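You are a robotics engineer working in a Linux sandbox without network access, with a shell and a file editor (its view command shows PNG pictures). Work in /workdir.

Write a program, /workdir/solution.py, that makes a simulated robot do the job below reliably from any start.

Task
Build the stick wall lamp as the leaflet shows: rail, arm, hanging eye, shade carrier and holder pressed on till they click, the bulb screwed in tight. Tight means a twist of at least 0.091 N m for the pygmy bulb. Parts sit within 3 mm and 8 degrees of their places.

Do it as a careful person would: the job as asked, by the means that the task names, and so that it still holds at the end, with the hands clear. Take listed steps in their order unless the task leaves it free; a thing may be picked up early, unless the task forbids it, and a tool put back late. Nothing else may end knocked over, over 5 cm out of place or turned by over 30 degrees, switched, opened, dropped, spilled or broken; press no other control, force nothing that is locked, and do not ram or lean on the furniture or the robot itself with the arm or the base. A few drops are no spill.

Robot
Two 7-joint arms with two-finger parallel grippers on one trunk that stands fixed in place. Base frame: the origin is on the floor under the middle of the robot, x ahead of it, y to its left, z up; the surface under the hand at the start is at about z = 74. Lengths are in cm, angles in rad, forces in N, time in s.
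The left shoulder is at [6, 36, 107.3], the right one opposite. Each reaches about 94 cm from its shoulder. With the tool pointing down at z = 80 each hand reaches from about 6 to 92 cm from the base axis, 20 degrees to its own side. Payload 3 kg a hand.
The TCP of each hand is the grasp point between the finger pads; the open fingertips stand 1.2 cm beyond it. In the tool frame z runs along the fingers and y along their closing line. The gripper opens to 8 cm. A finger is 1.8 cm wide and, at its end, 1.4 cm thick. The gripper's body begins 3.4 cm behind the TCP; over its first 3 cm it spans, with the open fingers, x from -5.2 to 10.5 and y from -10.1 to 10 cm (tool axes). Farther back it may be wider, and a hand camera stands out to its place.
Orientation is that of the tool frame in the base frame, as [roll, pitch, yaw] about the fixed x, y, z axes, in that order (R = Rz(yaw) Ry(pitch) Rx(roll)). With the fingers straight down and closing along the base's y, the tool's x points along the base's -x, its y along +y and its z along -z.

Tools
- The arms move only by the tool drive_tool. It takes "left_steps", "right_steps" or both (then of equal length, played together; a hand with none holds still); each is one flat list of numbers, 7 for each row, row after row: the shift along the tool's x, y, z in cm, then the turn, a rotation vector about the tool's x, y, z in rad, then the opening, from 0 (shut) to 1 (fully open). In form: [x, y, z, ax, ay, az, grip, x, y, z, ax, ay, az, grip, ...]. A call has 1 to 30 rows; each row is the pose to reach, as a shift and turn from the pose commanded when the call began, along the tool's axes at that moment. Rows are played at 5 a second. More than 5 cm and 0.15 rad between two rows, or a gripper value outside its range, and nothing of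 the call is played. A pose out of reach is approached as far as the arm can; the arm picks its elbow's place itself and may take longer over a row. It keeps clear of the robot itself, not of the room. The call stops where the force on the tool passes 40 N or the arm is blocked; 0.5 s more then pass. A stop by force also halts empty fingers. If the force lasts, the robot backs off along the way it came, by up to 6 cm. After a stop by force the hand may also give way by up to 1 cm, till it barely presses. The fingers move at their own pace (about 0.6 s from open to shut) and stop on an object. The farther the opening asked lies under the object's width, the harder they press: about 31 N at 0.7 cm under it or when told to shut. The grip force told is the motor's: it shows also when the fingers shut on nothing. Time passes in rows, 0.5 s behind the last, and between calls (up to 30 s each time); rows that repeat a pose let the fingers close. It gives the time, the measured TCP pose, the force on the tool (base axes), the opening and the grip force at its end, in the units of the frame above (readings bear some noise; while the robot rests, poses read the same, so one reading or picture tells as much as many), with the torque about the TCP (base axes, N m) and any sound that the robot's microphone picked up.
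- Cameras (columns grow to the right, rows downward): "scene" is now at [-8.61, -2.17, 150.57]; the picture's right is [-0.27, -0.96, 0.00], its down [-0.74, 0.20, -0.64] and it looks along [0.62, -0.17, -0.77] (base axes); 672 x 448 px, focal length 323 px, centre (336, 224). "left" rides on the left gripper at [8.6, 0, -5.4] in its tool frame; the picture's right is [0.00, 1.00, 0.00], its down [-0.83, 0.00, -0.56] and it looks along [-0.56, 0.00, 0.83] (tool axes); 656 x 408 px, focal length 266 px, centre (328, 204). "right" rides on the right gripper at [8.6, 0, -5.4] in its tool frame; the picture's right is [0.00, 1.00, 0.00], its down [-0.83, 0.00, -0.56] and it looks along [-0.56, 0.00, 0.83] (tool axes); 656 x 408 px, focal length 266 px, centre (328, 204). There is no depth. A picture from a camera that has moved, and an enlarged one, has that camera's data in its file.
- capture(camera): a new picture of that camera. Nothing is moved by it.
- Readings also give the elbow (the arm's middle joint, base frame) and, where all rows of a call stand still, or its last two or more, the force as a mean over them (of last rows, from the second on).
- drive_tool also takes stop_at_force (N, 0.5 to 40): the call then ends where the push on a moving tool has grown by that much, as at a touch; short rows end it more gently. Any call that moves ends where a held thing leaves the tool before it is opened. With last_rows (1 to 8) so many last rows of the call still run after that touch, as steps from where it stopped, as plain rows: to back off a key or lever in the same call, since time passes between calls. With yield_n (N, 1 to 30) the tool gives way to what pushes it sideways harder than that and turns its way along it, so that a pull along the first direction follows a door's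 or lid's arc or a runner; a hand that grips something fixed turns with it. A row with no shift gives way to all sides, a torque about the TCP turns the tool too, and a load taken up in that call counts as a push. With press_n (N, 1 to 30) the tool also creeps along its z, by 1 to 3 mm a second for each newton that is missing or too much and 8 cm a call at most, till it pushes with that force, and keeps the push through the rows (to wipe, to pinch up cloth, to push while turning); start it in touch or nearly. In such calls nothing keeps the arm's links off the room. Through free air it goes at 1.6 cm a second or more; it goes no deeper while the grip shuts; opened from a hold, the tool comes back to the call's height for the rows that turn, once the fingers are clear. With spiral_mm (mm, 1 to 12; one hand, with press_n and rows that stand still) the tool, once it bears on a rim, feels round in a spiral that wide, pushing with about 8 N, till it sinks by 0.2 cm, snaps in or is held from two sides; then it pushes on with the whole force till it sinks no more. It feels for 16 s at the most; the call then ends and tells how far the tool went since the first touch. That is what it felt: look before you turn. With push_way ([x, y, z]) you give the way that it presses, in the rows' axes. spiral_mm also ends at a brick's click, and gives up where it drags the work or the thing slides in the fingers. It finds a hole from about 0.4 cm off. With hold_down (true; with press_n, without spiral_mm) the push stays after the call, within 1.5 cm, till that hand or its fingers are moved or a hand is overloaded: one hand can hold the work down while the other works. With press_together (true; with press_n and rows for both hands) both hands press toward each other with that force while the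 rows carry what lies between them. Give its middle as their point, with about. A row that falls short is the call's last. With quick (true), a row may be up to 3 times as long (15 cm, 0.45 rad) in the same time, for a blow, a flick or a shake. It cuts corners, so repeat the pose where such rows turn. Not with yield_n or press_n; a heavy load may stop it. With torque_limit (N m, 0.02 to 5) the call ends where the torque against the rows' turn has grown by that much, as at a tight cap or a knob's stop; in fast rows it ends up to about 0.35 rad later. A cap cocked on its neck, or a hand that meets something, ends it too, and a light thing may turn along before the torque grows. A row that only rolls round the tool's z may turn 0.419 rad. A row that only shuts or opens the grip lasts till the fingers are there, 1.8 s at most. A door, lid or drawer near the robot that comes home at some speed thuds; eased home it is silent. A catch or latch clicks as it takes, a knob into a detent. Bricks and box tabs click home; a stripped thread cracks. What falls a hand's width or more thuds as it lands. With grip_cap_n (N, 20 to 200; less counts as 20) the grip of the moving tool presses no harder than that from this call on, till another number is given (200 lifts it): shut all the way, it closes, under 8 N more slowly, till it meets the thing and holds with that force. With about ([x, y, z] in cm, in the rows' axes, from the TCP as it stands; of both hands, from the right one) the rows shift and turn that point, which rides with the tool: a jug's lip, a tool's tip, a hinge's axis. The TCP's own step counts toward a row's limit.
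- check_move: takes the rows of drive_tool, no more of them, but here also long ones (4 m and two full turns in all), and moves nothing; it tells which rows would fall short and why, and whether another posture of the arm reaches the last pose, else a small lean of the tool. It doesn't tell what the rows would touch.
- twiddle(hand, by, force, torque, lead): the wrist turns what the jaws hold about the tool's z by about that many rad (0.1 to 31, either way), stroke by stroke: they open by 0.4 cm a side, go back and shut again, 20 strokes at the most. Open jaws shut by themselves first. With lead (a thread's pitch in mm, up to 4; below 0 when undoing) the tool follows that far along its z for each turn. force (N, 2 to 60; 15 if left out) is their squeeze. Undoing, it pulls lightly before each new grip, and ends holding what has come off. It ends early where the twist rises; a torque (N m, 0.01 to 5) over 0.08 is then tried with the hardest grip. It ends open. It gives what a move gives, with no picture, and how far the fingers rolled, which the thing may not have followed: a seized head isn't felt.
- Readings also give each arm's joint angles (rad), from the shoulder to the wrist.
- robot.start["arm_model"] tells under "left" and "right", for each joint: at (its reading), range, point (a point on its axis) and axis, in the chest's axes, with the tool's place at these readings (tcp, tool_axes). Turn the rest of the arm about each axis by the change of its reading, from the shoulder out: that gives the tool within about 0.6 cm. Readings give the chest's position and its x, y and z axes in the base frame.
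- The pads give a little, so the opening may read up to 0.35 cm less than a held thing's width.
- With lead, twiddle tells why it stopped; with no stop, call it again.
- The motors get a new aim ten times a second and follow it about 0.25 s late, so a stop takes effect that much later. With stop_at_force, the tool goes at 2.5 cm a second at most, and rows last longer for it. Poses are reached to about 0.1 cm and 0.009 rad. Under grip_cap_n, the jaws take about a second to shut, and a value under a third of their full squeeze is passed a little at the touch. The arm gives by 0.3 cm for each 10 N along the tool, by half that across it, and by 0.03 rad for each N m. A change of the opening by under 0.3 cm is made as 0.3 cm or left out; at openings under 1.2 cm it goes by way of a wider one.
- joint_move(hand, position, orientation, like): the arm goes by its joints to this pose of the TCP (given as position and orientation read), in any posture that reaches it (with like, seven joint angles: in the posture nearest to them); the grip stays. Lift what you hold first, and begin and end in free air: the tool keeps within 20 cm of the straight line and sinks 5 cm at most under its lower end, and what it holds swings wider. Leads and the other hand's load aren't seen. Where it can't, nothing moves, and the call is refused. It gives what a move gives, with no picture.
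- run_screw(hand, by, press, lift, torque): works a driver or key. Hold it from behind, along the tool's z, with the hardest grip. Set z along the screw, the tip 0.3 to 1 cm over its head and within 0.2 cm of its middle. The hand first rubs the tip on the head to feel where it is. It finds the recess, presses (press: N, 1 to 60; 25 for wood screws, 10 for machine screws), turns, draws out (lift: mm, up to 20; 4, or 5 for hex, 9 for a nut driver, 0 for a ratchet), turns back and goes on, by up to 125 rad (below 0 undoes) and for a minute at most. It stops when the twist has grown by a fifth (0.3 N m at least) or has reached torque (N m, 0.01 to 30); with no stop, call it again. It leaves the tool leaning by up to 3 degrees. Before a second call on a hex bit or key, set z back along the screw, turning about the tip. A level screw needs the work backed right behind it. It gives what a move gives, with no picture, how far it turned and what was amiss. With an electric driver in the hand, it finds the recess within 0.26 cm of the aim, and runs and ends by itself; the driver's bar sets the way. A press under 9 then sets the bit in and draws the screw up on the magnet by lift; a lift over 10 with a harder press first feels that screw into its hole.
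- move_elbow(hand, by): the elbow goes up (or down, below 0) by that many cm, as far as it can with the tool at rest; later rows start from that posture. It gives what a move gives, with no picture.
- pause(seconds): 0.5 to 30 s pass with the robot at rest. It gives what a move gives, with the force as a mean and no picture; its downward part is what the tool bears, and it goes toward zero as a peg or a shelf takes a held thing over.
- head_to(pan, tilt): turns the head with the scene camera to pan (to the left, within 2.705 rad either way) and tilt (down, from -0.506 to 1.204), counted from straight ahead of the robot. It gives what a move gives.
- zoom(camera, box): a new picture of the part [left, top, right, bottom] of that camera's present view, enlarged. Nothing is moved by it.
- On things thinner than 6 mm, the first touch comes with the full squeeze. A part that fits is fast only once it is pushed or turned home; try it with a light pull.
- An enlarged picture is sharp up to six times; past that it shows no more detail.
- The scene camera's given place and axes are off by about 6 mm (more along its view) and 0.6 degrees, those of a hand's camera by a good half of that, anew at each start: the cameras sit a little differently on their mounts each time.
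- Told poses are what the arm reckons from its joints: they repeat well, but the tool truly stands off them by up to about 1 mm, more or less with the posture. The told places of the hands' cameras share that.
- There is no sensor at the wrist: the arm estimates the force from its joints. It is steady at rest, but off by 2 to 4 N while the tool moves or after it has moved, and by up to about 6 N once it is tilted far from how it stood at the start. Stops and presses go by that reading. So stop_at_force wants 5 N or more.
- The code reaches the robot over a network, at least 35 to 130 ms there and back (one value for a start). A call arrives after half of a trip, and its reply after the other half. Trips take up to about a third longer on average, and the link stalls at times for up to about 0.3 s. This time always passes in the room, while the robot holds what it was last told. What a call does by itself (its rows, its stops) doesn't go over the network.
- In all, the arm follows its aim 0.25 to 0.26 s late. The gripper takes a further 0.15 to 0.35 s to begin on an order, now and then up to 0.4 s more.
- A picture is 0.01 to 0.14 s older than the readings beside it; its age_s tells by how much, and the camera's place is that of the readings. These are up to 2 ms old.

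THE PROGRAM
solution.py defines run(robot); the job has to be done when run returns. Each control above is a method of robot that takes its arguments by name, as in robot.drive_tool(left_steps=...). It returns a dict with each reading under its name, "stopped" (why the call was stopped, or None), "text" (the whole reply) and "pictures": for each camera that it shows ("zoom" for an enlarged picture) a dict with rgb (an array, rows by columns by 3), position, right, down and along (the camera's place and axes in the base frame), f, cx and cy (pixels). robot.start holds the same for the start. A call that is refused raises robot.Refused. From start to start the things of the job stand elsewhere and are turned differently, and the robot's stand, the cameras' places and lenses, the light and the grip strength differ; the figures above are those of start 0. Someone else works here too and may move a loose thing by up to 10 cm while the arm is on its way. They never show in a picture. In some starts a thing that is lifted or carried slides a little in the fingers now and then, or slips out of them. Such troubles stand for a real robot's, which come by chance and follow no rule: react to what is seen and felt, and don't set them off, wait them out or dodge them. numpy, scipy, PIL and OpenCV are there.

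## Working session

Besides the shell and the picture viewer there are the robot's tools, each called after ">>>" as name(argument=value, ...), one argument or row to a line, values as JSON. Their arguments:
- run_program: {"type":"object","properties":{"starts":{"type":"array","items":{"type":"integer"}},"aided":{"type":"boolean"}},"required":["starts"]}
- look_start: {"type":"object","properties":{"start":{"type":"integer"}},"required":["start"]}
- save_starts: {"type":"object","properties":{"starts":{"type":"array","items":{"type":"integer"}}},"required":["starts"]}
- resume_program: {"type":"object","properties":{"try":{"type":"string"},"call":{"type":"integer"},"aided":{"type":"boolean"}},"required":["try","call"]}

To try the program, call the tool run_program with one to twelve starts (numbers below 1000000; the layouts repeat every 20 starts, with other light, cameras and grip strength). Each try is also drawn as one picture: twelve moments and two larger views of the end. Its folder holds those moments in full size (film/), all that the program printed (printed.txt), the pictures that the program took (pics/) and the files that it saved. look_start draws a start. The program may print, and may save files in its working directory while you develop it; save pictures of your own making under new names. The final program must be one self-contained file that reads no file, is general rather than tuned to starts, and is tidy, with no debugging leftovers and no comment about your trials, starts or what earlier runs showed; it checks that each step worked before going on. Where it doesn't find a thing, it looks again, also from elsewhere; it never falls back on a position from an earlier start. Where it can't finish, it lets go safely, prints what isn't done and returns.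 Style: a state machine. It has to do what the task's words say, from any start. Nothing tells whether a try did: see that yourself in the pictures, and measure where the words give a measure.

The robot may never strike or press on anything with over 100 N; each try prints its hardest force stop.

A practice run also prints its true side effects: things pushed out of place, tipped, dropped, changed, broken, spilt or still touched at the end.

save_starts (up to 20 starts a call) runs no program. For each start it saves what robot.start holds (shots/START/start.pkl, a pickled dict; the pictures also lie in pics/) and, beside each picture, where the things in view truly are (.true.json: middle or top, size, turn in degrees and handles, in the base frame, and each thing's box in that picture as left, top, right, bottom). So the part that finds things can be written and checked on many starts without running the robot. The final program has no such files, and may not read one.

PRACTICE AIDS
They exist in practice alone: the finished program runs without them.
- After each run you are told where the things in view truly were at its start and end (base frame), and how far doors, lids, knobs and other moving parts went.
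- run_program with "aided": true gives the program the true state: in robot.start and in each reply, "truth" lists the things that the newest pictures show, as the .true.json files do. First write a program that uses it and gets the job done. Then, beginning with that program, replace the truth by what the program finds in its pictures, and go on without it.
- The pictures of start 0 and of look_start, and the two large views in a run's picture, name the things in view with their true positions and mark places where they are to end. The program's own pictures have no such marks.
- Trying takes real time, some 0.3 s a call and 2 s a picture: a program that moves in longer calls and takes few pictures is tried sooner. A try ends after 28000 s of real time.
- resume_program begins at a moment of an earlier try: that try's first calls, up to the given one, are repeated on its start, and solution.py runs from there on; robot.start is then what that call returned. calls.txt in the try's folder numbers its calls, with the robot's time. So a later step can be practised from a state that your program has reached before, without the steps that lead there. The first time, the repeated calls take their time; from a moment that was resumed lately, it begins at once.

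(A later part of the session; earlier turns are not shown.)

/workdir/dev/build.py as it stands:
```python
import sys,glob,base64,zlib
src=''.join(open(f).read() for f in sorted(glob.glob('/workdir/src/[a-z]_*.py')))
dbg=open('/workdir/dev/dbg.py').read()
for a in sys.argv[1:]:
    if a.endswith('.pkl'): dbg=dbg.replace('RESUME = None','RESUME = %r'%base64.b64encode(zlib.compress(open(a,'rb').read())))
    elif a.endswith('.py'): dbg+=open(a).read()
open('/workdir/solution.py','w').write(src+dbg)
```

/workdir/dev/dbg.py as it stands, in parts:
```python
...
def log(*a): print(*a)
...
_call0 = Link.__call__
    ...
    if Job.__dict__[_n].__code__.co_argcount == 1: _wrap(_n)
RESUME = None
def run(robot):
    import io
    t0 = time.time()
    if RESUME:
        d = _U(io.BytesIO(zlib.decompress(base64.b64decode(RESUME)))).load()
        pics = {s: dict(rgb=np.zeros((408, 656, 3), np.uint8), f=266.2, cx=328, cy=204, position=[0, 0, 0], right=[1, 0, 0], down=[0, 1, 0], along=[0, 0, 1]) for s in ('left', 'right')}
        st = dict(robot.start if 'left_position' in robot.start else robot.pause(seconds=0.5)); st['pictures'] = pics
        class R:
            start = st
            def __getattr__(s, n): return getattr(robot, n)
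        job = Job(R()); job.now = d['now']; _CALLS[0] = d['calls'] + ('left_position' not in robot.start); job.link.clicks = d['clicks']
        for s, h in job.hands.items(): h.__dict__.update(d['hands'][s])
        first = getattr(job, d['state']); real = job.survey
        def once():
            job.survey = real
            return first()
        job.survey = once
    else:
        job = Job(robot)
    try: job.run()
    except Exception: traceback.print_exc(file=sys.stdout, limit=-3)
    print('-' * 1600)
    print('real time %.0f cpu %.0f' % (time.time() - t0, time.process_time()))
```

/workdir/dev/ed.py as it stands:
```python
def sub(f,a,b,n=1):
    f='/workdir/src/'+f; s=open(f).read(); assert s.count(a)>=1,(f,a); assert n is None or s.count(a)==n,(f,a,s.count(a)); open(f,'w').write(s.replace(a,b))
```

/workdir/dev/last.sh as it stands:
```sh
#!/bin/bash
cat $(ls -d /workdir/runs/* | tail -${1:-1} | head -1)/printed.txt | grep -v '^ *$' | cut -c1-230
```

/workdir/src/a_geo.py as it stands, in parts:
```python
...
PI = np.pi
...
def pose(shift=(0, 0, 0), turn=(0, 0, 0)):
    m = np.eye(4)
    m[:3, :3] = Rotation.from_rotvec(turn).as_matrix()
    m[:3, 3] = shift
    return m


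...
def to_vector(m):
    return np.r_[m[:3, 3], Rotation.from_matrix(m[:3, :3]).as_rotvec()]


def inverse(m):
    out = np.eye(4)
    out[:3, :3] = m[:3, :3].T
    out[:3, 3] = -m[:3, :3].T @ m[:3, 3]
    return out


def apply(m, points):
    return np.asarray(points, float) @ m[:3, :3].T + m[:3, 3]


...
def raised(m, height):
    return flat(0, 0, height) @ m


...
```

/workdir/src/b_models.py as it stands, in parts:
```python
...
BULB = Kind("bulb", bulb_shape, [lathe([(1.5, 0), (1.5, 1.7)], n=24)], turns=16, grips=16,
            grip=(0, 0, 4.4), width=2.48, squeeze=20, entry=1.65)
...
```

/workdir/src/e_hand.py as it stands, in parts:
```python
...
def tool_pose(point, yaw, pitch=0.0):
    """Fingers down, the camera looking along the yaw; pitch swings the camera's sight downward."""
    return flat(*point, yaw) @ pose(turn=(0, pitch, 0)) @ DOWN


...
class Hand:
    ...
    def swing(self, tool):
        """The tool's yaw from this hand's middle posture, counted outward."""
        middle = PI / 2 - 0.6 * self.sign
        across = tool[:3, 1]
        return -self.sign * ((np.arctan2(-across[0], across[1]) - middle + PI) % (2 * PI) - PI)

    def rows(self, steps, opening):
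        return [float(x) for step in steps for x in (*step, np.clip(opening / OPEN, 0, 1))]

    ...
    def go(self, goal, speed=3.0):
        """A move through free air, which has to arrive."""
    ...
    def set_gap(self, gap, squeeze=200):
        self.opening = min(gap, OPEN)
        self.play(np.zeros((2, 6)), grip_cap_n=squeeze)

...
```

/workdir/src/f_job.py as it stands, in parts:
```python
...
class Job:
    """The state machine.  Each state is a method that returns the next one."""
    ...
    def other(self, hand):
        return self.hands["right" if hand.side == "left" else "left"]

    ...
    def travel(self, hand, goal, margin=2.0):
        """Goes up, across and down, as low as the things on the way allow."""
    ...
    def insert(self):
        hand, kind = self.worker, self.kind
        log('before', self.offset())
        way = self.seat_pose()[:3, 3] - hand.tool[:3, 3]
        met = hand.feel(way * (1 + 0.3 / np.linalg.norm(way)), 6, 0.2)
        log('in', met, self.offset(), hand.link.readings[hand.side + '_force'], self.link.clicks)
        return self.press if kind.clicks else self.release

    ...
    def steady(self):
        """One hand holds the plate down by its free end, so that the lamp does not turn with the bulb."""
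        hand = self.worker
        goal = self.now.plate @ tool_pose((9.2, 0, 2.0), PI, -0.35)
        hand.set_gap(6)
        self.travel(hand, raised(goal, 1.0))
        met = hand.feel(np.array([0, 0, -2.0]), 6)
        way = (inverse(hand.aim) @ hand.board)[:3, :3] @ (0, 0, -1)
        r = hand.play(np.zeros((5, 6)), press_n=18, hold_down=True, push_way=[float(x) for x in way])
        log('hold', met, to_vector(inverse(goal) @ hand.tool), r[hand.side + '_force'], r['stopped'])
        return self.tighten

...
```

View /workdir/start0/pics/000_scene.png

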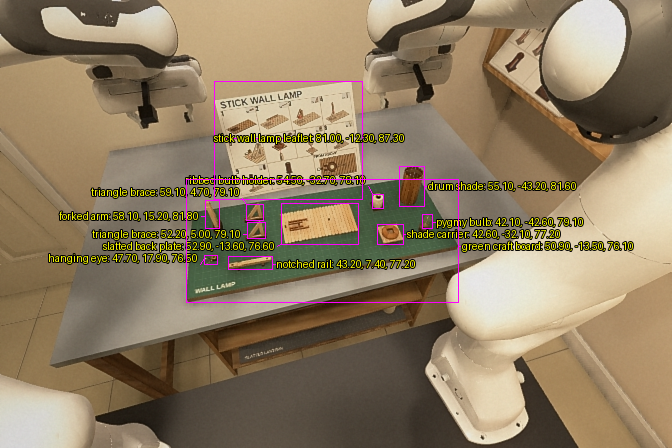

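```bash
cd /workdir && ls runs/016_start0 runs/016_start0/film; cat runs/016_start0/printed.txt | cut -c1-250 | head -60; ls shots/0; cat shots/0/pics/*scene*.true.json | head -c 5000
```

```text
runs/016_start0:
calls.txt
film
film.png
o01_holder_done.jpg
o02_bulb.jpg
o03_bulb.jpg
o04_bulb_done.jpg
pics
printed.txt
solution.py
st_222_6_release.pkl
st_227_7_approach.pkl
st_235_7_pick.pkl
st_239_7_carry.pkl
st_242_7_align.pkl
st_246_7_insert.pkl
st_247_7_release.pkl
st_252_7_steady.pkl
st_257_7_tighten.pkl

runs/016_start0/film:
00_0s.png
01_25s.png
02_42s.png
03_76s.png
04_94s.png
05_121s.png
06_144s.png
07_182s.png
08_216s.png
09_267s.png
10_316s.png
11_387s.png
placed [ 0.     0.001  0.046  0.001  0.003 -0.01 ] sup 0.78 lamp [-0.022  2.122  0.034  0.    -0.    -0.004] 0.76
===== bulb 332.1
grasp right room 1.6 swing 0.19050997794226587 tilt 0.0
watch 25 -0.5 0.2
sight [29.473 -7.491  0.01   0.     0.    -0.163] 0.7978694586525568
gap 2.48 at [-0.025  0.017  0.009  0.     0.006  0.001]
measure: slid [-0.048 -0.001  0.04  -0.    -0.008  0.013] sup 0.72/20 lamp [ 0.003  2.105  0.048 -0.001 -0.001 -0.005] sup 0.73/116
off [-0.068  0.116  2.525  0.007  0.003 -0.014]
before [-0.009  0.023  1.994  0.006  0.002  0.003]
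in False [-0.051  0.05  -0.065  0.007  0.003  0.003] [-0.3, 1.8, 5.1] 5
placed [-0.001 -0.003 -0.06  -0.001 -0.001  0.003] sup 0.73 lamp [ 0.049  2.177  0.098  0.001 -0.003 -0.005] 0.73
hold True [ 0.037 -0.055  0.153 -0.     0.     0.001] [-4.4, 1.9, 18.1] None
Traceback (most recent call last):
  File "solution.py", line 1212, in tighten
    self.travel(hand, raised(goal, 4))
    ~~~~~~~~~~~^^^^^^^^^^^^^^^^^^^^^^^
  File "solution.py", line 924, in travel
    hand.go(stop)
    ~~~~~~~^^^^^^
  File "solution.py", line 782, in go
    raise Trouble(f"the {self.side} hand fell short by {distance:.1f} cm and {angle:.2f} rad")
<run_path>.Trouble: the left hand fell short by 1.4 cm and 0.17 rad
                                                                                                                                                                                                                                                          
real time 47 cpu 6
pics
start.pkl
{"time_s": 0.0, "things": [{"name": "slatted back plate", "centre": [52.9, -13.6, 76.6], "size": [21.3, 11.3, 1.5], "yaw": -92.0, "tilt": 0, "foot_top_z": [75.9, 77.4], "box": [281, 203, 358, 244]}, {"name": "triangle brace", "centre": [52.2, 5.0, 79.1], "size": [5.0, 0.4, 6.5], "yaw": -92.0, "tilt": 0, "foot_top_z": [75.9, 82.4], "box": [247, 222, 265, 238]}, {"name": "triangle brace", "centre": [59.1, 4.7, 79.1], "size": [5.0, 0.4, 6.5], "yaw": -92.0, "tilt": 0, "foot_top_z": [75.9, 82.4], "box": [246, 204, 263, 220]}, {"name": "drum shade", "centre": [55.1, -43.2, 81.6], "size": [5.6, 5.6, 11.4], "yaw": -92.0, "tilt": 0, "foot_top_z": [75.9, 87.3], "box": [399, 166, 424, 206]}, {"name": "notched rail", "centre": [43.2, 7.4, 77.2], "size": [11.4, 1.0, 1.0], "yaw": -92.0, "tilt": 0, "foot_top_z": [76.7, 77.6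], "box": [228, 256, 272, 269]}, {"name": "forked arm", "centre": [58.1, 15.2, 81.8], "size": [1.0, 1.9, 11.8], "yaw": -92.0, "tilt": 0, "foot_top_z": [75.9, 87.7], "box": [205, 200, 219, 228]}, {"name": "hanging eye", "centre": [47.7, 17.9, 76.5], "size": [3.7, 2.0, 1.2], "yaw": -92.0, "tilt": 0, "foot_top_z": [75.9, 77.1], "box": [204, 255, 217, 264]}, {"name": "shade carrier", "centre": [42.6, -32.1, 77.2], "size": [5.8, 5.8, 2.6], "yaw": -92.0, "tilt": 0, "foot_top_z": [75.9, 78.5], "box": [377, 224, 403, 244]}, {"name": "ribbed bulb holder", "centre": [54.5, -32.7, 78.1], "size": [3.0, 3.0, 4.3], "yaw": -92.0, "tilt": 0, "foot_top_z": [76.0, 80.3], "box": [372, 194, 383, 208]}, {"name": "pygmy bulb", "centre": [42.1, -42.6, 79.1], "size": [2.6, 2.6, 6.4], "yaw": -92.0, "tilt": 0, "foot_top_z": [75.9, 82.3], "box": [422, 214, 432, 228]}, {"name": "green craft board", "centre": [50.9, -13.5, 76.1], "size": [74.0, 30.0, 4.3], "yaw": -92.0, "tilt": 0, "foot_top_z": [74.0, 78.3], "box": [186, 179, 458, 302]}, {"name": "stick wall lamp leaflet", "centre": [81.0, -12.3, 87.3], "size": [42.0, 19.3, 26.5], "yaw": -89.0, "tilt": 0, "foot_top_z": [74.0, 100.5], "box": [214, 81, 362, 199]}]}
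```

```bash
cd /workdir && cat > dev/lay.py <<'E'
import json,glob,numpy as np
for s in range(20):
    t=json.load(open(glob.glob(f'shots/{s}/pics/*scene*.true.json')[0]))['things']
    b=[x for x in t if 'board' in x['name']][0]; a=np.radians(b['yaw']); c=np.array(b['centre'][:2])
    R=np.array([[np.cos(a),np.sin(a)],[-np.sin(a),np.cos(a)]])
    print(s,'B',b['centre'][:2],b['yaw'],' '.join('%s(%.0f,%.0f,%.0f)'%(x['name'].split()[-1][:3],*(R@(np.array(x['centre'][:2])-c)),(x['yaw']-b['yaw']+180)%360-180) for x in t if x is not b))
E
python3 dev/lay.py; cat runs/018_start0/printed.txt | cut -c1-250 | head -40; cat dev/x1.py
```

```text
0 B [50.9, -13.5] -92.0 pla(0,2,0) bra(-19,1,0) bra(-18,8,0) sha(30,5,0) rai(-21,-8,0) arm(-29,6,0) eye(-31,-4,0) car(19,-8,0) hol(19,4,0) bul(29,-8,0) lea(-2,30,3)
1 B [49.9, -6.7] -91.0 pla(-0,2,0) bra(-19,1,0) bra(-19,8,0) sha(30,5,0) rai(-21,-8,0) arm(-29,6,0) eye(-31,-4,0) car(19,-8,0) hol(19,4,0) bul(29,-8,0) lea(4,31,-8)
2 B [59.8, -14.9] -93.0 pla(-0,2,0) bra(-18,1,0) bra(-18,8,0) sha(30,5,0) rai(-21,-8,0) arm(-29,6,0) eye(-31,-4,0) car(19,-8,0) hol(19,4,0) bul(29,-8,0)
3 B [49.6, -8.1] -94.0 pla(-0,2,0) bra(-19,1,0) bra(-19,7,0) sha(29,6,0) rai(-20,-9,0) arm(-29,6,0) eye(-31,-5,0) car(19,-7,0) hol(19,5,0) bul(29,-7,0) lea(-9,33,17)
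4 B [54.2, -0.5] -92.0 pla(0,2,0) bra(-19,0,0) bra(-18,7,0) sha(30,6,0) rai(-21,-9,0) arm(-29,6,0) eye(-31,-5,0) car(19,-8,0) hol(19,4,0) bul(29,-7,0) lea(-5,31,8)
5 B [54.9, -8.7] -93.0 pla(-0,2,0) bra(-18,0,0) bra(-18,7,0) sha(30,5,0) rai(-20,-8,0) arm(-29,6,0) eye(-31,-5,0) car(19,-8,0) hol(19,5,0) bul(30,-8,0)
6 B [44.4, -12.6] -91.0 pla(-0,2,0) bra(-19,0,0) bra(-19,7,0) sha(29,6,0) rai(-20,-9,0) arm(-29,6,0) car(19,-7,0) hol(19,5,0) bul(30,-7,0) lea(9,29,5)
7 B [44.6, -2.1] -90.0 pla(0,2,0) bra(-18,1,0) bra(-18,8,0) sha(30,5,0) rai(-21,-8,0) arm(-29,6,0) eye(-31,-4,0) car(19,-8,0) hol(19,4,0) bul(29,-8,0) lea(-9,33,1)
8 B [45.9, -2.5] -93.0 pla(-0,2,0) bra(-19,0,0) bra(-19,7,0) sha(29,6,0) rai(-20,-9,0) arm(-29,6,0) eye(-31,-5,0) car(19,-7,0) hol(19,5,0) bul(30,-7,0) lea(6,32,4)
9 B [54.5, -2.7] -92.0 pla(0,2,0) bra(-18,0,0) bra(-19,7,0) sha(30,6,0) rai(-20,-9,0) arm(-29,6,0) eye(-31,-5,0) car(19,-7,0) hol(19,5,0) bul(30,-7,0) lea(4,35,21)
10 B [49.4, 3.0] -90.0 pla(0,2,0) bra(-18,1,0) bra(-18,8,0) sha(30,5,0) rai(-20,-8,0) arm(-29,6,0) eye(-31,-4,0) car(19,-8,0) hol(19,4,0) bul(30,-8,0) lea(-7,31,-11)
11 B [45.1, 0.3] -93.0 pla(-0,2,0) bra(-18,0,0) bra(-19,7,0) sha(30,6,0) rai(-20,-9,0) arm(-29,6,0) eye(-31,-5,0) car(19,-7,0) hol(19,5,0) bul(30,-7,0) lea(-8,34,-4)
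12 B [51.1, -11.2] -93.0 pla(-0,2,0) bra(-18,1,0) bra(-18,7,0) sha(30,5,0) rai(-20,-8,0) arm(-29,6,0) eye(-31,-5,0) car(19,-8,0) hol(19,4,0) bul(30,-8,0) lea(-0,31,-5)
13 B [45.1, -7.2] -92.0 pla(0,2,0) bra(-19,0,0) bra(-18,7,0) sha(30,6,0) rai(-21,-9,0) arm(-29,6,0) eye(-31,-5,0) car(19,-7,0) hol(19,4,0) bul(29,-7,0) lea(-8,30,0)
14 B [44.8, -11.3] -93.0 pla(-0,2,0) bra(-18,0,0) bra(-19,7,0) sha(30,6,0) rai(-20,-9,0) arm(-29,6,0) eye(-31,-5,0) car(19,-7,0) hol(19,5,0) bul(30,-7,0) lea(2,30,8)
15 B [55.4, -4.0] -93.0 pla(-0,2,0) bra(-19,0,0) bra(-19,7,0) sha(29,6,0) rai(-20,-9,0) arm(-29,6,0) eye(-31,-5,0) car(19,-7,0) hol(19,5,0) bul(30,-7,0) lea(5,31,6)
16 B [44.4, -12.2] -90.0 pla(0,2,0) bra(-18,0,0) bra(-18,7,0) sha(30,5,0) rai(-20,-9,0) arm(-29,6,0) eye(-31,-5,0) car(19,-8,0) hol(19,4,0) bul(30,-8,0) lea(10,32,-16)
17 B [44.8, -3.2] -91.0 pla(-0,2,0) bra(-19,1,0) bra(-19,8,0) sha(30,5,0) rai(-21,-8,0) arm(-29,6,0) eye(-31,-4,0) car(19,-8,0) hol(19,4,0) bul(29,-8,0) lea(-0,33,3)
18 B [44.6, -7.2] -91.0 pla(0,2,0) bra(-19,1,0) bra(-18,8,0) sha(30,5,0) rai(-21,-8,0) arm(-29,6,0) eye(-31,-4,0) car(19,-8,0) hol(19,4,0) bul(29,-8,0) lea(-5,34,-4)
19 B [54.4, -7.0] -90.0 pla(0,2,0) bra(-18,1,0) bra(-18,8,0) sha(30,5,0) rai(-20,-8,0) arm(-29,6,0) eye(-31,-4,0) car(19,-8,0) hol(19,4,0) bul(30,-8,0) lea(0,30,-1)
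A0 [0.11 0.  ] [0.101, 0.382, 0.168, 2.416, 0.853, 0.361, -2.075] [[('2', 'other arm', '3.5', '0.0')], [('2', 'other arm', '3.9', '0.0')], [('1', 'other arm', '1.9', '0.0')], [('1', 'other arm', '2.1', '0.14')], [('1', 'other arm', '0.5', '0.07')]]
A [0.05 0.01] [-0.047, 0.382, 0.271, 2.428, 1.082, 0.428, -2.342] [[], [], [], [('2', 'other arm', '8.0', '0.0')], []]
B [0.06 0.01] [-0.045, 0.363, 0.382, 2.463, 1.866, 0.182, -2.534] [[], [], [], [('2', 'other arm', '7.0', '0.0')], []]
B2 [0.04 0.01] [0.197, 0.374, 0.152, 2.381, 2.52, 0.115, -2.773] [[], [], [('2', 'other arm', '2.8', '0.0')], [], [('2', 'other arm', '1.5', '0.0')]]
C [0.02 0.01] [-0.08, 0.501, 0.222, 2.192, 0.586, 0.703, -2.354] [[], [], [], [('2', 'other arm', '8.0', '0.0')], []]
E [0.04 0.  ] [0.195, 0.473, -0.07, 2.215, 0.759, 0.895, 0.529] [[], [], [], [('2', 'other arm', '8.0', '0.017')], []]
D [0.04 0.01] [0.073, 0.468, -0.007, 2.286, 1.155, 0.895, 0.494] [[], [], [], [], []]
D2 [0.06 0.  ] [0.066, 0.438, 0.017, 2.347, 1.346, 0.808, 0.501] [[], [], [], [], []]
----------------------------------------------------------------------------------------------------------------------------------------------------------------------------------------------------------------------------------------------------------
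real time 24 cpu 1

def _t(self):
    import re
    R = self.worker; L = self.other(R); P = self.now.plate
    R.relax(); R.go(raised(R.tool, 3)); R.set_gap(2)
    self.park(L)
    L.go(tool_pose((-14, 2, 32), 0.8))
    for name, p, yaw, pitch in [('A0', (9.2, 0), PI, -.35), ('A', (9.7, -1), PI, -.5), ('B', (9.7, -3.5), 2.6, -.5), ('B2', (9.7, -3.5), 2.2, -.5), ('C', (9.7, 3.5), 3.6, -.5), ('F', (9.7, -3.5), 1.57, 0), ('E', (9.7, 0), 0.6, 0.6), ('D', (9.7, 0), 0.2, 0.8), ('D2', (9.7, 0), 0, 0.8)]:
        g = P @ tool_pose((*p, 3.2), yaw, pitch)
        if name in 'FE': R.move(raised(R.tool, 8)); R.move(raised(g, 8))
        if name == 'F': continue
        R.move(g)
        out = []
        for y in (-0.8, 0, 0.8, 1.57, 2.3):
            b = tool_pose(apply(self.home, BULB.grip), y)
            steps = [to_vector(inverse(L.aim) @ L.board @ x) for x in (raised(b, 8), b)]
            r = _call0(self.link, 'check_move', left_steps=L.rows(steps, 5))
            out.append(re.findall(r'row (\d): ([^;]*); short by ([\d.]+) cm and ([\d.]+)', r['text']))
        print(name, np.round(apart(R.tool, g), 2), self.link.readings['right_joint angles'], [[(a, b[-9:], c, d) for a, b, c, d in o] for o in out])
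Job.tighten = _t
```

```bash
cd /workdir && cat > /tmp/p.py <<'E'
import sys; sys.path.insert(0,'/workdir/dev')
from ed import sub
sub('f_job.py','goal = self.now.plate @ tool_pose((9.2, 0, 2.0), PI, -0.35)','goal = self.now.plate @ tool_pose((9.7, 0, 2.1), 0.2, 0.8)')
E
python3 /tmp/p.py; sed -i "s/    print('-' \* 1600)\n//" dev/dbg.py; python3 dev/build.py runs/016_start0/st_252_7_steady.pkl
```

```text
(no output)
```

>>> resume_program(
  try="016_start0",
  call=252,
  aided=true,
)

```text
start 0: the program ran to its end; ended at 478 s after 37 calls; force stops 0; side effects: wl shade is still touched; picture: runs/019_start0/film.png
truly, at the start (base frame, cm): slatted back plate middle [52.9, -13.6, 76.6], turned -92.0 degrees; triangle brace middle [52.2, 5.0, 79.1], turned -92.0 degrees; triangle brace middle [59.1, 4.7, 79.1], turned -92.0 degrees; drum shade middle [55.1, -43.2, 81.6], turned -92.0 degrees; notched rail middle [43.2, 7.4, 77.2], turned -92.0 degrees; forked arm middle [58.1, 15.2, 81.8], turned -92.0 degrees; hanging eye middle [47.7, 17.9, 76.5], turned -92.0 degrees; shade carrier middle [42.6, -32.1, 77.2], turned -92.0 degrees; ribbed bulb holder middle [54.5, -32.7, 78.1], turned -92.0 degrees; pygmy bulb middle [42.1, -42.6, 79.1], turned -92.0 degrees; green craft board middle [50.9, -13.5, 76.1], turned -92.0 degrees; stick wall lamp leaflet middle [81.0, -12.3, 87.3], turned -89.0 degrees
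truly, at the end (base frame, cm): slatted back plate middle [53.0, -13.6, 76.6], turned -93.0 degrees; triangle brace middle [52.1, -7.6, 79.7], turned -93.0 degrees; triangle brace middle [54.1, -7.6, 79.7], turned -93.0 degrees; drum shade middle [53.2, -8.3, 96.8], turned -92.0 degrees; notched rail middle [53.1, -12.3, 77.0], turned -93.0 degrees; forked arm middle [54.3, -0.4, 81.0], turned 37.0 degrees; hanging eye middle [53.5, -2.6, 77.1], turned -93.0 degrees; shade carrier middle [55.4, 5.2, 79.2], turned 44.0 degrees; ribbed bulb holder middle [55.9, 7.7, 78.5], turned 49.0 degrees; pygmy bulb middle [56.5, 10.7, 77.6], turned -154.0 degrees; green craft board middle [50.9, -13.5, 76.1], turned -92.0 degrees; stick wall lamp leaflet middle [81.0, -12.3, 87.3], turned -89.0 degrees
3.2, -9.5, 94.3], 'size': [2.6, 2.6, 6.4], 'yaw': 85.0, 'tilt': 1, 'foot_top_z': [91.1, 97.5]}]
===== shade 443.6
solution.py:985: RuntimeWarning: invalid value encountered in arccos
  log('grasp', hand.side, 'room', room, 'swing', hand.swing(ends[0]), 'tilt', np.arccos(-grasp[2, 2]))
grasp right room 1.6 swing 0.9678247289411583 tilt nan
watch 25 0.55 0
sight [29.456  5.545 -0.02   0.     0.    -0.393] 0.7322933755772829
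gap 5.6 at [ 0.014  0.005 -0.015  0.002 -0.001  0.001]
   heard pop
measure: slid [-0.323  0.05  -0.095  0.007 -0.048 -0.005] sup 0.26/179 lamp [ 0.18   2.192  0.003  0.003 -0.002 -0.001] sup 0.28/128
Traceback (most recent call last):
  File "solution.py", line 881, in run
    state = state()
  File "solution.py", line 1298, in g
    return f(self)
  File "solution.py", line 1141, in align
    raise Trouble("not seen")
<run_path>.Trouble: not seen
----------------------------------------------------------------------------------------------------------------------------------------------------------------------------------------------------------------------------------------------------------------------------------------------------------------------------------------------------------------------------------------------------------------------------------------------------------------------------------------------------------------------------------------------------------------------------------------------------------------------------------------------------------------------------------------------------------------------------------------------------------------------------------------------------------------------------------------------------------------------------------------------------------------------------------------------------------------------------------------------------------------------------------------------------------------------------------------------------------------------------------------------------------------------------------------------------------------------------------------------------------------------------------------------------------------------------------------------------------------------------------------------------------------------------------------------------------------------------------------------------------------------------------------------------------------------------------------------------------------------------------------------------------------
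real time 107 cpu 4
```

```bash
cd /workdir && dev/last.sh | head -20; cat runs/019_start0/printed.txt | head -4 | cut -c1-1500; cat runs/019_start0/calls.txt | tail -40 | cut -c1-200
```

```text
hold True [-0.161  0.07   0.162 -0.     0.005 -0.001] [-3.6, -0.2, 18.0] None
   stopped the twist at the wrist rose to the torque asked for
twiddle 0.12 {'stopped': 'the twist at the wrist rose to the torque asked for', 't': 431.5, 'left_position': [53.12, -9.49, 95.63], 'left_force': [0.8, -0.3, 1.1], 'left_mean force': [0.8, -0.3, 1.0], 'left_torque': [-0.08, 0.16, 
[{'name': 'slatted back plate', 'centre': [53.0, -13.6, 76.6], 'size': [21.3, 11.3, 1.5], 'yaw': -93.0, 'tilt': 0, 'foot_top_z': [75.9, 77.4]}, {'name': 'ribbed bulb holder', 'centre': [53.2, -9.6, 91.1], 'size': [3.0, 3.0, 4.3], 
===== shade 443.6
solution.py:985: RuntimeWarning: invalid value encountered in arccos
  log('grasp', hand.side, 'room', room, 'swing', hand.swing(ends[0]), 'tilt', np.arccos(-grasp[2, 2]))
grasp right room 1.6 swing 0.9678247289411583 tilt nan
watch 25 0.55 0
sight [29.456  5.545 -0.02   0.     0.    -0.393] 0.7322933755772829
gap 5.6 at [ 0.014  0.005 -0.015  0.002 -0.001  0.001]
   heard pop
measure: slid [-0.323  0.05  -0.095  0.007 -0.048 -0.005] sup 0.26/179 lamp [ 0.18   2.192  0.003  0.003 -0.002 -0.001] sup 0.28/128
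Traceback (most recent call last):
  File "solution.py", line 881, in run
    state = state()
  File "solution.py", line 1298, in g
    return f(self)
  File "solution.py", line 1141, in align
    raise Trouble("not seen")
hold True [-0.161  0.07   0.162 -0.     0.005 -0.001] [-3.6, -0.2, 18.0] None
   stopped the twist at the wrist rose to the torque asked for
twiddle 0.12 {'stopped': 'the twist at the wrist rose to the torque asked for', 't': 431.5, 'left_position': [53.12, -9.49, 95.63], 'left_force': [0.8, -0.3, 1.1], 'left_mean force': [0.8, -0.3, 1.0], 'left_torque': [-0.08, 0.16, -0.03], 'left_finger_gap': 3.85, 'left_grasp_force': 0.1, 'right_position': [52.63, -23.27, 78.07], 'right_force': [-2.2, 0.0, 17.5], 'right_mean force': [-2.2, -0.03, 17.52], 'right_still pressing with': 18, 'right_torque': [-0.07, 0.25, 0.12], 'right_finger_gap': 5.98, 'right_grasp_force': 0.0, 'fingers rolled': 9.407, 'strokes': 5} [ 0.023 -0.006  0.395 -0.006  0.01   2.324]
[{'name': 'slatted back plate', 'centre': [53.0, -13.6, 76.6], 'size': [21.3, 11.3, 1.5], 'yaw': -93.0, 'tilt': 0, 'foot_top_z': [75.9, 77.4]}, {'name': 'ribbed bulb holder', 'centre': [53.2, -9.6, 91.1], 'size': [3.0, 3.0, 4.3], 'yaw': -106.0, 'tilt': 1, 'foot_top_z': [88.9, 93.2]}, {'name': 'pygmy bulb', 'centre': [53.2, -9.5, 94.3], 'size': [2.6, 2.6, 6.4], 'yaw': 85.0, 'tilt': 1, 'foot_top_z': [91.1, 97.5]}]
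250 368.5 s pause
251 368.6 s zoom
252 368.8 s zoom
253 370.3 s drive_tool
254 376.4 s drive_tool
255 379.4 s drive_tool
256 381.5 s drive_tool
257 383.1 s drive_tool
258 384.5 s drive_tool
259 388.9 s drive_tool
260 390.2 s drive_tool
261 392.0 s drive_tool
262 431.5 s twiddle
263 432.9 s drive_tool
264 434.1 s drive_tool
265 435.3 s drive_tool
266 436.3 s drive_tool
267 437.5 s drive_tool
268 443.6 s drive_tool
269 444.0 s check_move
270 445.4 s drive_tool
271 447.1 s drive_tool
272 452.7 s drive_tool
273 455.7 s drive_tool
274 456.7 s drive_tool
275 456.9 s check_move
276 459.7 s drive_tool
277 461.5 s drive_tool
278 462.7 s pause
279 462.8 s zoom
280 464.1 s drive_tool
281 466.1 s drive_tool
282 468.1 s drive_tool
283 469.7 s drive_tool
284 471.9 s drive_tool
285 475.1 s drive_tool
286 476.6 s drive_tool
287 477.8 s pause
288 477.9 s zoom
289 478.0 s zoom
```

View /workdir/runs/019_start0/film.png

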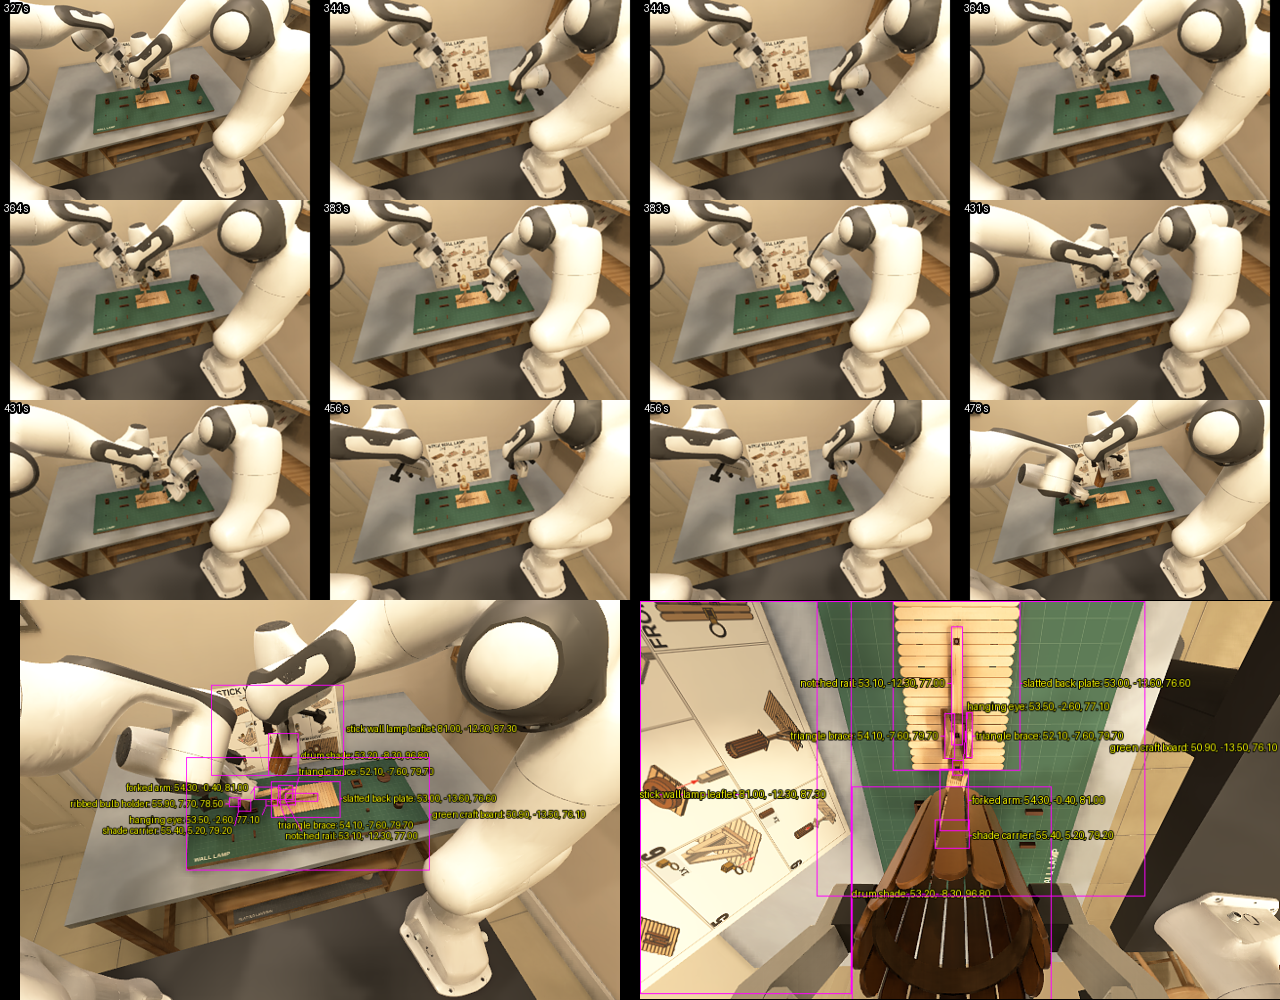

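```bash
cd /workdir && python3 - <<'E'
import re
s=open('dev/dbg.py').read()
s=s.replace("    print('-' * 1600)\n","    print('-' * 700)\n")
s=s.replace("RESUME = None","""def tru(link, *names):
    out = {}
    for cam in ('scene', 'left', 'right'):
        r = _call0(link, 'capture', camera=cam); _CALLS[0] += 1
        for t in r.get('truth', []): out[t['name'] + str(round(t['centre'][0]) if 'brace' in t['name'] else '')] = t
    print('  TRUE', '; '.join('%s %s y%s t%s z%s' % (n.split()[-1], t['centre'][:2], t['yaw'], t['tilt'], t['foot_top_z'][0]) for n, t in out.items() if not names or any(x in n for x in names)))
RESUME = None""",1)
open('dev/dbg.py','w').write(s)
E
cat > dev/x2.py <<'E'

def _t(self):
    hand = self.other(self.worker)
    N = ('plate', 'arm', 'carrier', 'holder', 'bulb', 'rail')
    tru(self.link, *N)
    goal = tool_pose(apply(self.home, BULB.grip), PI / 2 - 0.6 * hand.sign)
    hand.set_gap(5)
    self.travel(hand, raised(goal, 4))
    hand.go(goal, 1.0)
    for by, torque in ((3, .06), (3, .06), (20, 0.06), (2, 0.10), (2, 0.12), (2, .15), (2, .2), (2, .25), (2, .3), (2, .4), (2, .6)):
        r = self.link("twiddle", hand=hand.side, by=by, force=15, torque=torque, lead=2.8)
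        log('twiddle', torque, r['fingers rolled'], r['strokes'], r['left_torque'], r['t'], to_vector(inverse(goal) @ hand.tool))
        tru(self.link, *N)
    print(r['text'])
Job.tighten = _t
E
python3 dev/build.py runs/019_start0/st_257_7_tighten.pkl dev/x2.py; ls runs/019_start0/*.pkl
```

```text
runs/019_start0/st_252_7_steady.pkl
runs/019_start0/st_257_7_tighten.pkl
runs/019_start0/st_268_8_approach.pkl
runs/019_start0/st_279_8_pick.pkl
runs/019_start0/st_283_8_carry.pkl
runs/019_start0/st_286_8_align.pkl
```

>>> resume_program(
  try="019_start0",
  call=257,
  aided=true,
)

```text
start 0: the program ran to its end; ended at 576 s after 51 calls; force stops 0; side effects: wl plate is still touched; picture: runs/020_start0/film.png
truly, at the start (base frame, cm): slatted back plate middle [52.9, -13.6, 76.6], turned -92.0 degrees; triangle brace middle [52.2, 5.0, 79.1], turned -92.0 degrees; triangle brace middle [59.1, 4.7, 79.1], turned -92.0 degrees; drum shade middle [55.1, -43.2, 81.6], turned -92.0 degrees; notched rail middle [43.2, 7.4, 77.2], turned -92.0 degrees; forked arm middle [58.1, 15.2, 81.8], turned -92.0 degrees; hanging eye middle [47.7, 17.9, 76.5], turned -92.0 degrees; shade carrier middle [42.6, -32.1, 77.2], turned -92.0 degrees; ribbed bulb holder middle [54.5, -32.7, 78.1], turned -92.0 degrees; pygmy bulb middle [42.1, -42.6, 79.1], turned -92.0 degrees; green craft board middle [50.9, -13.5, 76.1], turned -92.0 degrees; stick wall lamp leaflet middle [81.0, -12.3, 87.3], turned -89.0 degrees
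truly, at the end (base frame, cm): slatted back plate middle [53.4, -13.7, 76.6], turned -94.0 degrees; triangle brace middle [52.6, -7.6, 79.7], turned -95.0 degrees; triangle brace middle [55.1, -7.9, 79.7], turned -94.0 degrees; drum shade middle [55.1, -43.2, 81.6], turned -92.0 degrees; notched rail middle [53.5, -12.4, 77.0], turned -94.0 degrees; forked arm middle [53.8, -10.4, 82.6], turned -94.0 degrees; hanging eye middle [54.2, -2.7, 77.1], turned -94.0 degrees; shade carrier middle [54.0, -11.4, 88.5], turned -102.0 degrees; ribbed bulb holder middle [54.1, -11.8, 91.1], turned -105.0 degrees; pygmy bulb middle [54.2, -12.3, 94.3], turned 86.0 degrees; green craft board middle [50.9, -13.5, 76.1], turned -92.0 degrees; stick wall lamp leaflet middle [81.0, -12.3, 87.3], turned -89.0 degrees
-93.0 t0 z75.9; rail [53.2, -12.3] y-93.0 t0 z76.5; arm [53.3, -9.6] y-97.0 t0 z76.6; carrier [53.3, -9.6] y-104.0 t0 z87.1; holder [53.3, -9.6] y-108.0 t0 z88.9; bulb [53.3, -9.6] y83.0 t0 z91.1
twiddle 0.4 2.007 2 [-0.03, -0.05, -0.1] 555.9 [ 0.083  0.024 -0.025  0.046 -0.008 -2.822]
  TRUE plate [53.4, -13.7] y-94.0 t0 z75.9; rail [53.5, -12.4] y-94.0 t0 z76.5; arm [53.6, -9.7] y-93.0 t0 z76.7; carrier [53.6, -9.8] y-101.0 t0 z87.3; holder [53.6, -9.8] y-104.0 t1 z89.0; bulb [53.6, -9.9] y87.0 t1 z91.2
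   stopped the grip shut on nothing
twiddle 0.6 0.524 1 [-0.01, 0.13, -0.03] 575.4 [ 0.021  0.058  0.275 -0.048 -0.005  2.923]
  TRUE plate [53.4, -13.7] y-94.0 t0 z75.9; rail [53.5, -12.4] y-94.0 t0 z76.5; arm [53.8, -10.4] y-94.0 t9 z76.6; carrier [54.0, -11.4] y-102.0 t9 z86.6; holder [54.1, -11.8] y-105.0 t9 z88.6; bulb [54.2, -12.3] y86.0 t9 z90.8
t: 575.4
left_position: [53.16, -9.44, 95.75]
left_orientation: [3.135, -0.031, -0.424]
left_force: [0.5, 1.1, 0.4]
left_mean force: [0.55, 1.02, 0.6]
left_torque: [-0.01, 0.13, -0.03]
left_finger_gap: 0.0
left_grasp_force: 19.8
left_joint angles: [0.175, 0.522, 0.675, 1.782, -0.4, 0.944, -2.552]
left_elbow: [26.12, 27.2, 131.5]
right_position: [52.65, -23.28, 78.05]
right_orientation: [3.138, -0.799, 1.724]
right_force: [-2.0, -0.7, 17.5]
right_mean force: [-2.03, -0.72, 17.42]
right_still pressing with: 18
right_torque: [-0.03, 0.19, 0.04]
right_finger_gap: 5.98
right_grasp_force: 0.1
right_joint angles: [-0.007, 0.508, 0.072, 2.267, 1.134, 0.866, 0.49]
right_elbow: [28.6, -35.59, 130.9]
chest position: [-0.03, 0.01, 107.3]
chest axes: [[1.0, 0.0, 0.0003], [0.0, 1.0, -0.0001], [-0.0003, 0.0001, 1.0]]
head pan, tilt: [-0.271, 0.871]
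fingers rolled: 0.524
strokes: 1
stopped: the grip shut on nothing
----------------------------------------------------------------------------------------------------------------------------------------------------------------------------------------------------------------------------------------------------------------------------------------------------------------------------------------------------------------------------------------------------------------------------------------------------------------------------------------------------------------------------------------------------------------------------------------------------------------------------------------------------------------------------------------------------------------------------
real time 273 cpu 1
```

```bash
cd /workdir && cat $(ls -d runs/* | tail -1)/printed.txt | cut -c1-400
```

```text
  TRUE plate [53.0, -13.6] y-93.0 t0 z75.9; rail [53.1, -12.3] y-93.0 t0 z76.5; arm [53.2, -9.6] y-95.0 t0 z76.6; carrier [53.2, -9.6] y-93.0 t0 z87.1; holder [53.2, -9.6] y-93.0 t0 z88.9; bulb [53.2, -9.6] y-83.0 t0 z91.5
twiddle 0.06 3.002 4 [0.02, 0.03, 0.11] 410.9 [ 0.111 -0.072  0.085 -0.012  0.001  2.977]
  TRUE plate [53.0, -13.6] y-93.0 t0 z75.9; rail [53.1, -12.3] y-93.0 t0 z76.5; arm [53.2, -9.6] y-95.0 t0 z76.6; carrier [53.2, -9.6] y-93.0 t1 z87.1; holder [53.2, -9.6] y-94.0 t1 z88.9; bulb [53.1, -9.6] y106.0 t1 z91.3
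   heard pop
   stopped it has come off its thread and is still held
twiddle 0.06 2.967 2 [0.2, -0.15, -0.08] 425.8 [ 0.001 -0.052  0.095  0.009 -0.005 -2.438]
  TRUE plate [53.0, -13.6] y-93.0 t0 z75.9; rail [53.1, -12.3] y-93.0 t0 z76.5; arm [53.1, -9.6] y-96.0 t1 z76.6; carrier [53.1, -9.7] y-96.0 t0 z87.1; holder [53.1, -9.6] y-97.0 t1 z88.9; bulb [53.1, -9.6] y-63.0 t1 z91.2
   stopped the twist at the wrist rose to the torque asked for
twiddle 0.06 3.351 4 [-0.03, 0.07, -0.31] 459.1 [-0.041 -0.058  0.195 -0.004 -0.012  0.937]
  TRUE plate [53.0, -13.6] y-93.0 t0 z75.9; rail [53.1, -12.3] y-93.0 t0 z76.5; arm [53.2, -9.6] y-95.0 t0 z76.6; carrier [53.2, -9.6] y-101.0 t0 z87.1; holder [53.2, -9.6] y-104.0 t1 z88.9; bulb [53.1, -9.6] y103.0 t1 z91.1
   stopped the twist at the wrist rose to the torque asked for
twiddle 0.1 0.035 2 [-0.09, 0.17, -0.21] 471.9 [ 0.027 -0.084  0.185 -0.007 -0.017  1.134]
  TRUE plate [53.1, -13.6] y-93.0 t0 z75.9; rail [53.1, -12.3] y-93.0 t0 z76.5; arm [53.2, -9.6] y-96.0 t0 z76.6; carrier [53.2, -9.6] y-104.0 t0 z87.2; holder [53.2, -9.6] y-107.0 t0 z88.9; bulb [53.2, -9.6] y91.0 t0 z91.1
   stopped the twist at the wrist rose to the torque asked for
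twiddle 0.12 0.035 2 [0.03, 0.05, -0.11] 484.5 [-0.063 -0.005  0.235 -0.009 -0.022  1.255]
  TRUE plate [53.1, -13.6] y-93.0 t0 z75.9; rail [53.1, -12.3] y-93.0 t0 z76.5; arm [53.2, -9.6] y-96.0 t0 z76.6; carrier [53.2, -9.6] y-104.0 t0 z87.1; holder [53.2, -9.6] y-107.0 t1 z88.9; bulb [53.2, -9.6] y84.0 t1 z91.1
   stopped the twist at the wrist rose to the torque asked for
twiddle 0.15 0.035 2 [0.06, -0.16, -0.15] 497.7 [-0.063 -0.005  0.215 -0.013 -0.021  1.375]
  TRUE plate [53.1, -13.6] y-93.0 t0 z75.9; rail [53.1, -12.3] y-93.0 t0 z76.5; arm [53.3, -9.6] y-97.0 t0 z76.6; carrier [53.3, -9.6] y-104.0 t0 z87.1; holder [53.2, -9.6] y-108.0 t0 z88.9; bulb [53.2, -9.6] y83.0 t0 z91.1
   stopped the twist at the wrist rose to the torque asked for
twiddle 0.2 0.035 2 [0.19, 0.13, -0.19] 510.8 [-0.071  0.002  0.115 -0.016 -0.027  1.536]
  TRUE plate [53.1, -13.6] y-93.0 t0 z75.9; rail [53.1, -12.3] y-93.0 t0 z76.5; arm [53.3, -9.6] y-97.0 t0 z76.6; carrier [53.3, -9.6] y-104.0 t0 z87.1; holder [53.3, -9.6] y-108.0 t0 z88.9; bulb [53.2, -9.6] y83.0 t0 z91.1
   stopped the twist at the wrist rose to the torque asked for
twiddle 0.25 0.157 2 [0.08, -0.08, -0.1] 524.4 [ 0.035  0.01   0.015 -0.026 -0.024  1.942]
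  TRUE plate [53.1, -13.6] y-93.0 t0 z75.9; rail [53.2, -12.3] y-93.0 t0 z76.5; arm [53.3, -9.6] y-97.0 t0 z76.6; carrier [53.3, -9.6] y-104.0 t0 z87.1; holder [53.3, -9.6] y-108.0 t0 z88.9; bulb [53.2, -9.6] y83.0 t0 z91.1
   stopped the twist at the wrist rose to the torque asked for
twiddle 0.3 0.401 2 [0.08, -0.21, 0.05] 538.7 [-0.035  0.05   0.005 -0.038 -0.016  2.52 ]
  TRUE plate [53.1, -13.6] y-93.0 t0 z75.9; rail [53.2, -12.3] y-93.0 t0 z76.5; arm [53.3, -9.6] y-97.0 t0 z76.6; carrier [53.3, -9.6] y-104.0 t0 z87.1; holder [53.3, -9.6] y-108.0 t0 z88.9; bulb [53.3, -9.6] y83.0 t0 z91.1
twiddle 0.4 2.007 2 [-0.03, -0.05, -0.1] 555.9 [ 0.083  0.024 -0.025  0.046 -0.008 -2.822]
  TRUE plate [53.4, -13.7] y-94.0 t0 z75.9; rail [53.5, -12.4] y-94.0 t0 z76.5; arm [53.6, -9.7] y-93.0 t0 z76.7; carrier [53.6, -9.8] y-101.0 t0 z87.3; holder [53.6, -9.8] y-104.0 t1 z89.0; bulb [53.6, -9.9] y87.0 t1 z91.2
   stopped the grip shut on nothing
twiddle 0.6 0.524 1 [-0.01, 0.13, -0.03] 575.4 [ 0.021  0.058  0.275 -0.048 -0.005  2.923]
  TRUE plate [53.4, -13.7] y-94.0 t0 z75.9; rail [53.5, -12.4] y-94.0 t0 z76.5; arm [53.8, -10.4] y-94.0 t9 z76.6; carrier [54.0, -11.4] y-102.0 t9 z86.6; holder [54.1, -11.8] y-105.0 t9 z88.6; bulb [54.2, -12.3] y86.0 t9 z90.8
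t: 575.4
left_position: [53.16, -9.44, 95.75]
left_orientation: [3.135, -0.031, -0.424]
left_force: [0.5, 1.1, 0.4]
left_mean force: [0.55, 1.02, 0.6]
left_torque: [-0.01, 0.13, -0.03]
left_finger_gap: 0.0
left_grasp_force: 19.8
left_joint angles: [0.175, 0.522, 0.675, 1.782, -0.4, 0.944, -2.552]
left_elbow: [26.12, 27.2, 131.5]
right_position: [52.65, -23.28, 78.05]
right_orientation: [3.138, -0.799, 1.724]
right_force: [-2.0, -0.7, 17.5]
right_mean force: [-2.03, -0.72, 17.42]
right_still pressing with: 18
right_torque: [-0.03, 0.19, 0.04]
right_finger_gap: 5.98
right_grasp_force: 0.1
right_joint angles: [-0.007, 0.508, 0.072, 2.267, 1.134, 0.866, 0.49]
right_elbow: [28.6, -35.59, 130.9]
chest position: [-0.03, 0.01, 107.3]
chest axes: [[1.0, 0.0, 0.0003], [0.0, 1.0, -0.0001], [-0.0003, 0.0001, 1.0]]
head pan, tilt: [-0.271, 0.871]
fingers rolled: 0.524
strokes: 1
stopped: the grip shut on nothing
----------------------------------------------------------------------------------------------------------------------------------------------------------------------------------------------------------------------------------------------------------------------------------------------------------------------------------------------------------------------------------------------------------------
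real time 273 cpu 1
```

```bash
cd /workdir && cat > dev/x3.py <<'E'

def _t(self):
    import re
    R = self.worker; L = self.other(R); P = self.now.plate
    def chk(hand, *goals, g=5):
        steps = [to_vector(inverse(hand.aim) @ hand.board @ x) for x in goals]
        r = _call0(self.link, 'check_move', **{hand.side + '_steps': hand.rows(steps, g)})
        return [(a, b[-14:], c, d) for a, b, c, d in re.findall(r'row (\d+): ([^;]*); short by ([\d.]+) cm and ([\d.]+)', r['text'])]
    print('R', to_vector(R.tool), R.swing(R.tool), self.link.readings['right_joint angles'])
    L.set_gap(6)
    c = apply(P, (-4, 0, 15.2))
    for yaw in (0.0, 0.4, 0.8, 1.2):
        for pitch in (-1.3, -1.57, -1.75):
            g = tool_pose(c, yaw, pitch)
            print(yaw, pitch, chk(L, g @ pose((0, 0, -12)), g @ pose((0, 0, -6)), g @ pose((0, 0, -3)), g))
Job.release = _t
E
python3 dev/build.py runs/016_start0/st_247_7_release.pkl dev/x3.py
```

```text
(no output)
```

>>> resume_program(
  try="016_start0",
  call=247,
)

```text
start 0: the program ran to its end; ended at 367 s after 13 calls; force stops 0; side effects: wl bulb is still touched; picture: runs/021_start0/film.png
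truly, at the start (base frame, cm): slatted back plate middle [52.9, -13.6, 76.6], turned -92.0 degrees; triangle brace middle [52.2, 5.0, 79.1], turned -92.0 degrees; triangle brace middle [59.1, 4.7, 79.1], turned -92.0 degrees; drum shade middle [55.1, -43.2, 81.6], turned -92.0 degrees; notched rail middle [43.2, 7.4, 77.2], turned -92.0 degrees; forked arm middle [58.1, 15.2, 81.8], turned -92.0 degrees; hanging eye middle [47.7, 17.9, 76.5], turned -92.0 degrees; shade carrier middle [42.6, -32.1, 77.2], turned -92.0 degrees; ribbed bulb holder middle [54.5, -32.7, 78.1], turned -92.0 degrees; pygmy bulb middle [42.1, -42.6, 79.1], turned -92.0 degrees; green craft board middle [50.9, -13.5, 76.1], turned -92.0 degrees; stick wall lamp leaflet middle [81.0, -12.3, 87.3], turned -89.0 degrees
truly, at the end (base frame, cm): slatted back plate middle [53.0, -13.6, 76.6], turned -93.0 degrees; triangle brace middle [52.1, -7.5, 79.7], turned -93.0 degrees; triangle brace middle [54.5, -7.7, 79.7], turned -93.0 degrees; drum shade middle [55.1, -43.2, 81.6], turned -92.0 degrees; notched rail middle [53.1, -12.3, 77.0], turned -93.0 degrees; forked arm middle [53.2, -9.6, 82.5], turned -95.0 degrees; hanging eye middle [53.5, -2.6, 77.1], turned -93.0 degrees; shade carrier middle [53.2, -9.6, 88.5], turned -93.0 degrees; ribbed bulb holder middle [53.2, -9.5, 91.0], turned -93.0 degrees; pygmy bulb middle [53.2, -9.5, 94.7], turned -83.0 degrees; green craft board middle [50.9, -13.5, 76.1], turned -92.0 degrees; stick wall lamp leaflet middle [81.0, -12.3, 87.3], turned -89.0 degrees
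R [-4.032  2.157 20.009  2.908 -1.188  0.014] 0.19499556092597503 [0.255, 0.129, 0.262, 2.215, -0.052, 0.81, -0.202]
0.0 -1.3 []
0.0 -1.57 []
0.0 -1.75 []
0.4 -1.3 []
0.4 -1.57 []
0.4 -1.75 []
0.8 -1.3 [('1', ' the shoulder)', '1.4', '0.122')]
0.8 -1.57 []
0.8 -1.75 []
1.2 -1.3 [('1', "e robot's body", '2.9', '0.262')]
1.2 -1.57 [('1', ' the shoulder)', '7.4', '0.646')]
1.2 -1.75 [('1', ' the shoulder)', '7.8', '0.681')]
----------------------------------------------------------------------------------------------------------------------------------------------------------------------------------------------------------------------------------------------------------------------------------------------------------------------------------------------------------------------------------------------------------------------------------------------------------------------------------------------------------------------------------------------------------------------------------------------------------------------------------------------------------------------------------------------------------------------------
real time 5 cpu 1
```

```bash
cd /workdir && cat $(ls -d runs/* | tail -1)/printed.txt | cut -c1-300
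```

```text
R [-4.032  2.157 20.009  2.908 -1.188  0.014] 0.19499556092597503 [0.255, 0.129, 0.262, 2.215, -0.052, 0.81, -0.202]
0.0 -1.3 []
0.0 -1.57 []
0.0 -1.75 []
0.4 -1.3 []
0.4 -1.57 []
0.4 -1.75 []
0.8 -1.3 [('1', ' the shoulder)', '1.4', '0.122')]
0.8 -1.57 []
0.8 -1.75 []
1.2 -1.3 [('1', "e robot's body", '2.9', '0.262')]
1.2 -1.57 [('1', ' the shoulder)', '7.4', '0.646')]
1.2 -1.75 [('1', ' the shoulder)', '7.8', '0.681')]
------------------------------------------------------------------------------------------------------------------------------------------------------------------------------------------------------------------------------------------------------------------------------------------------------------
real time 5 cpu 1
```

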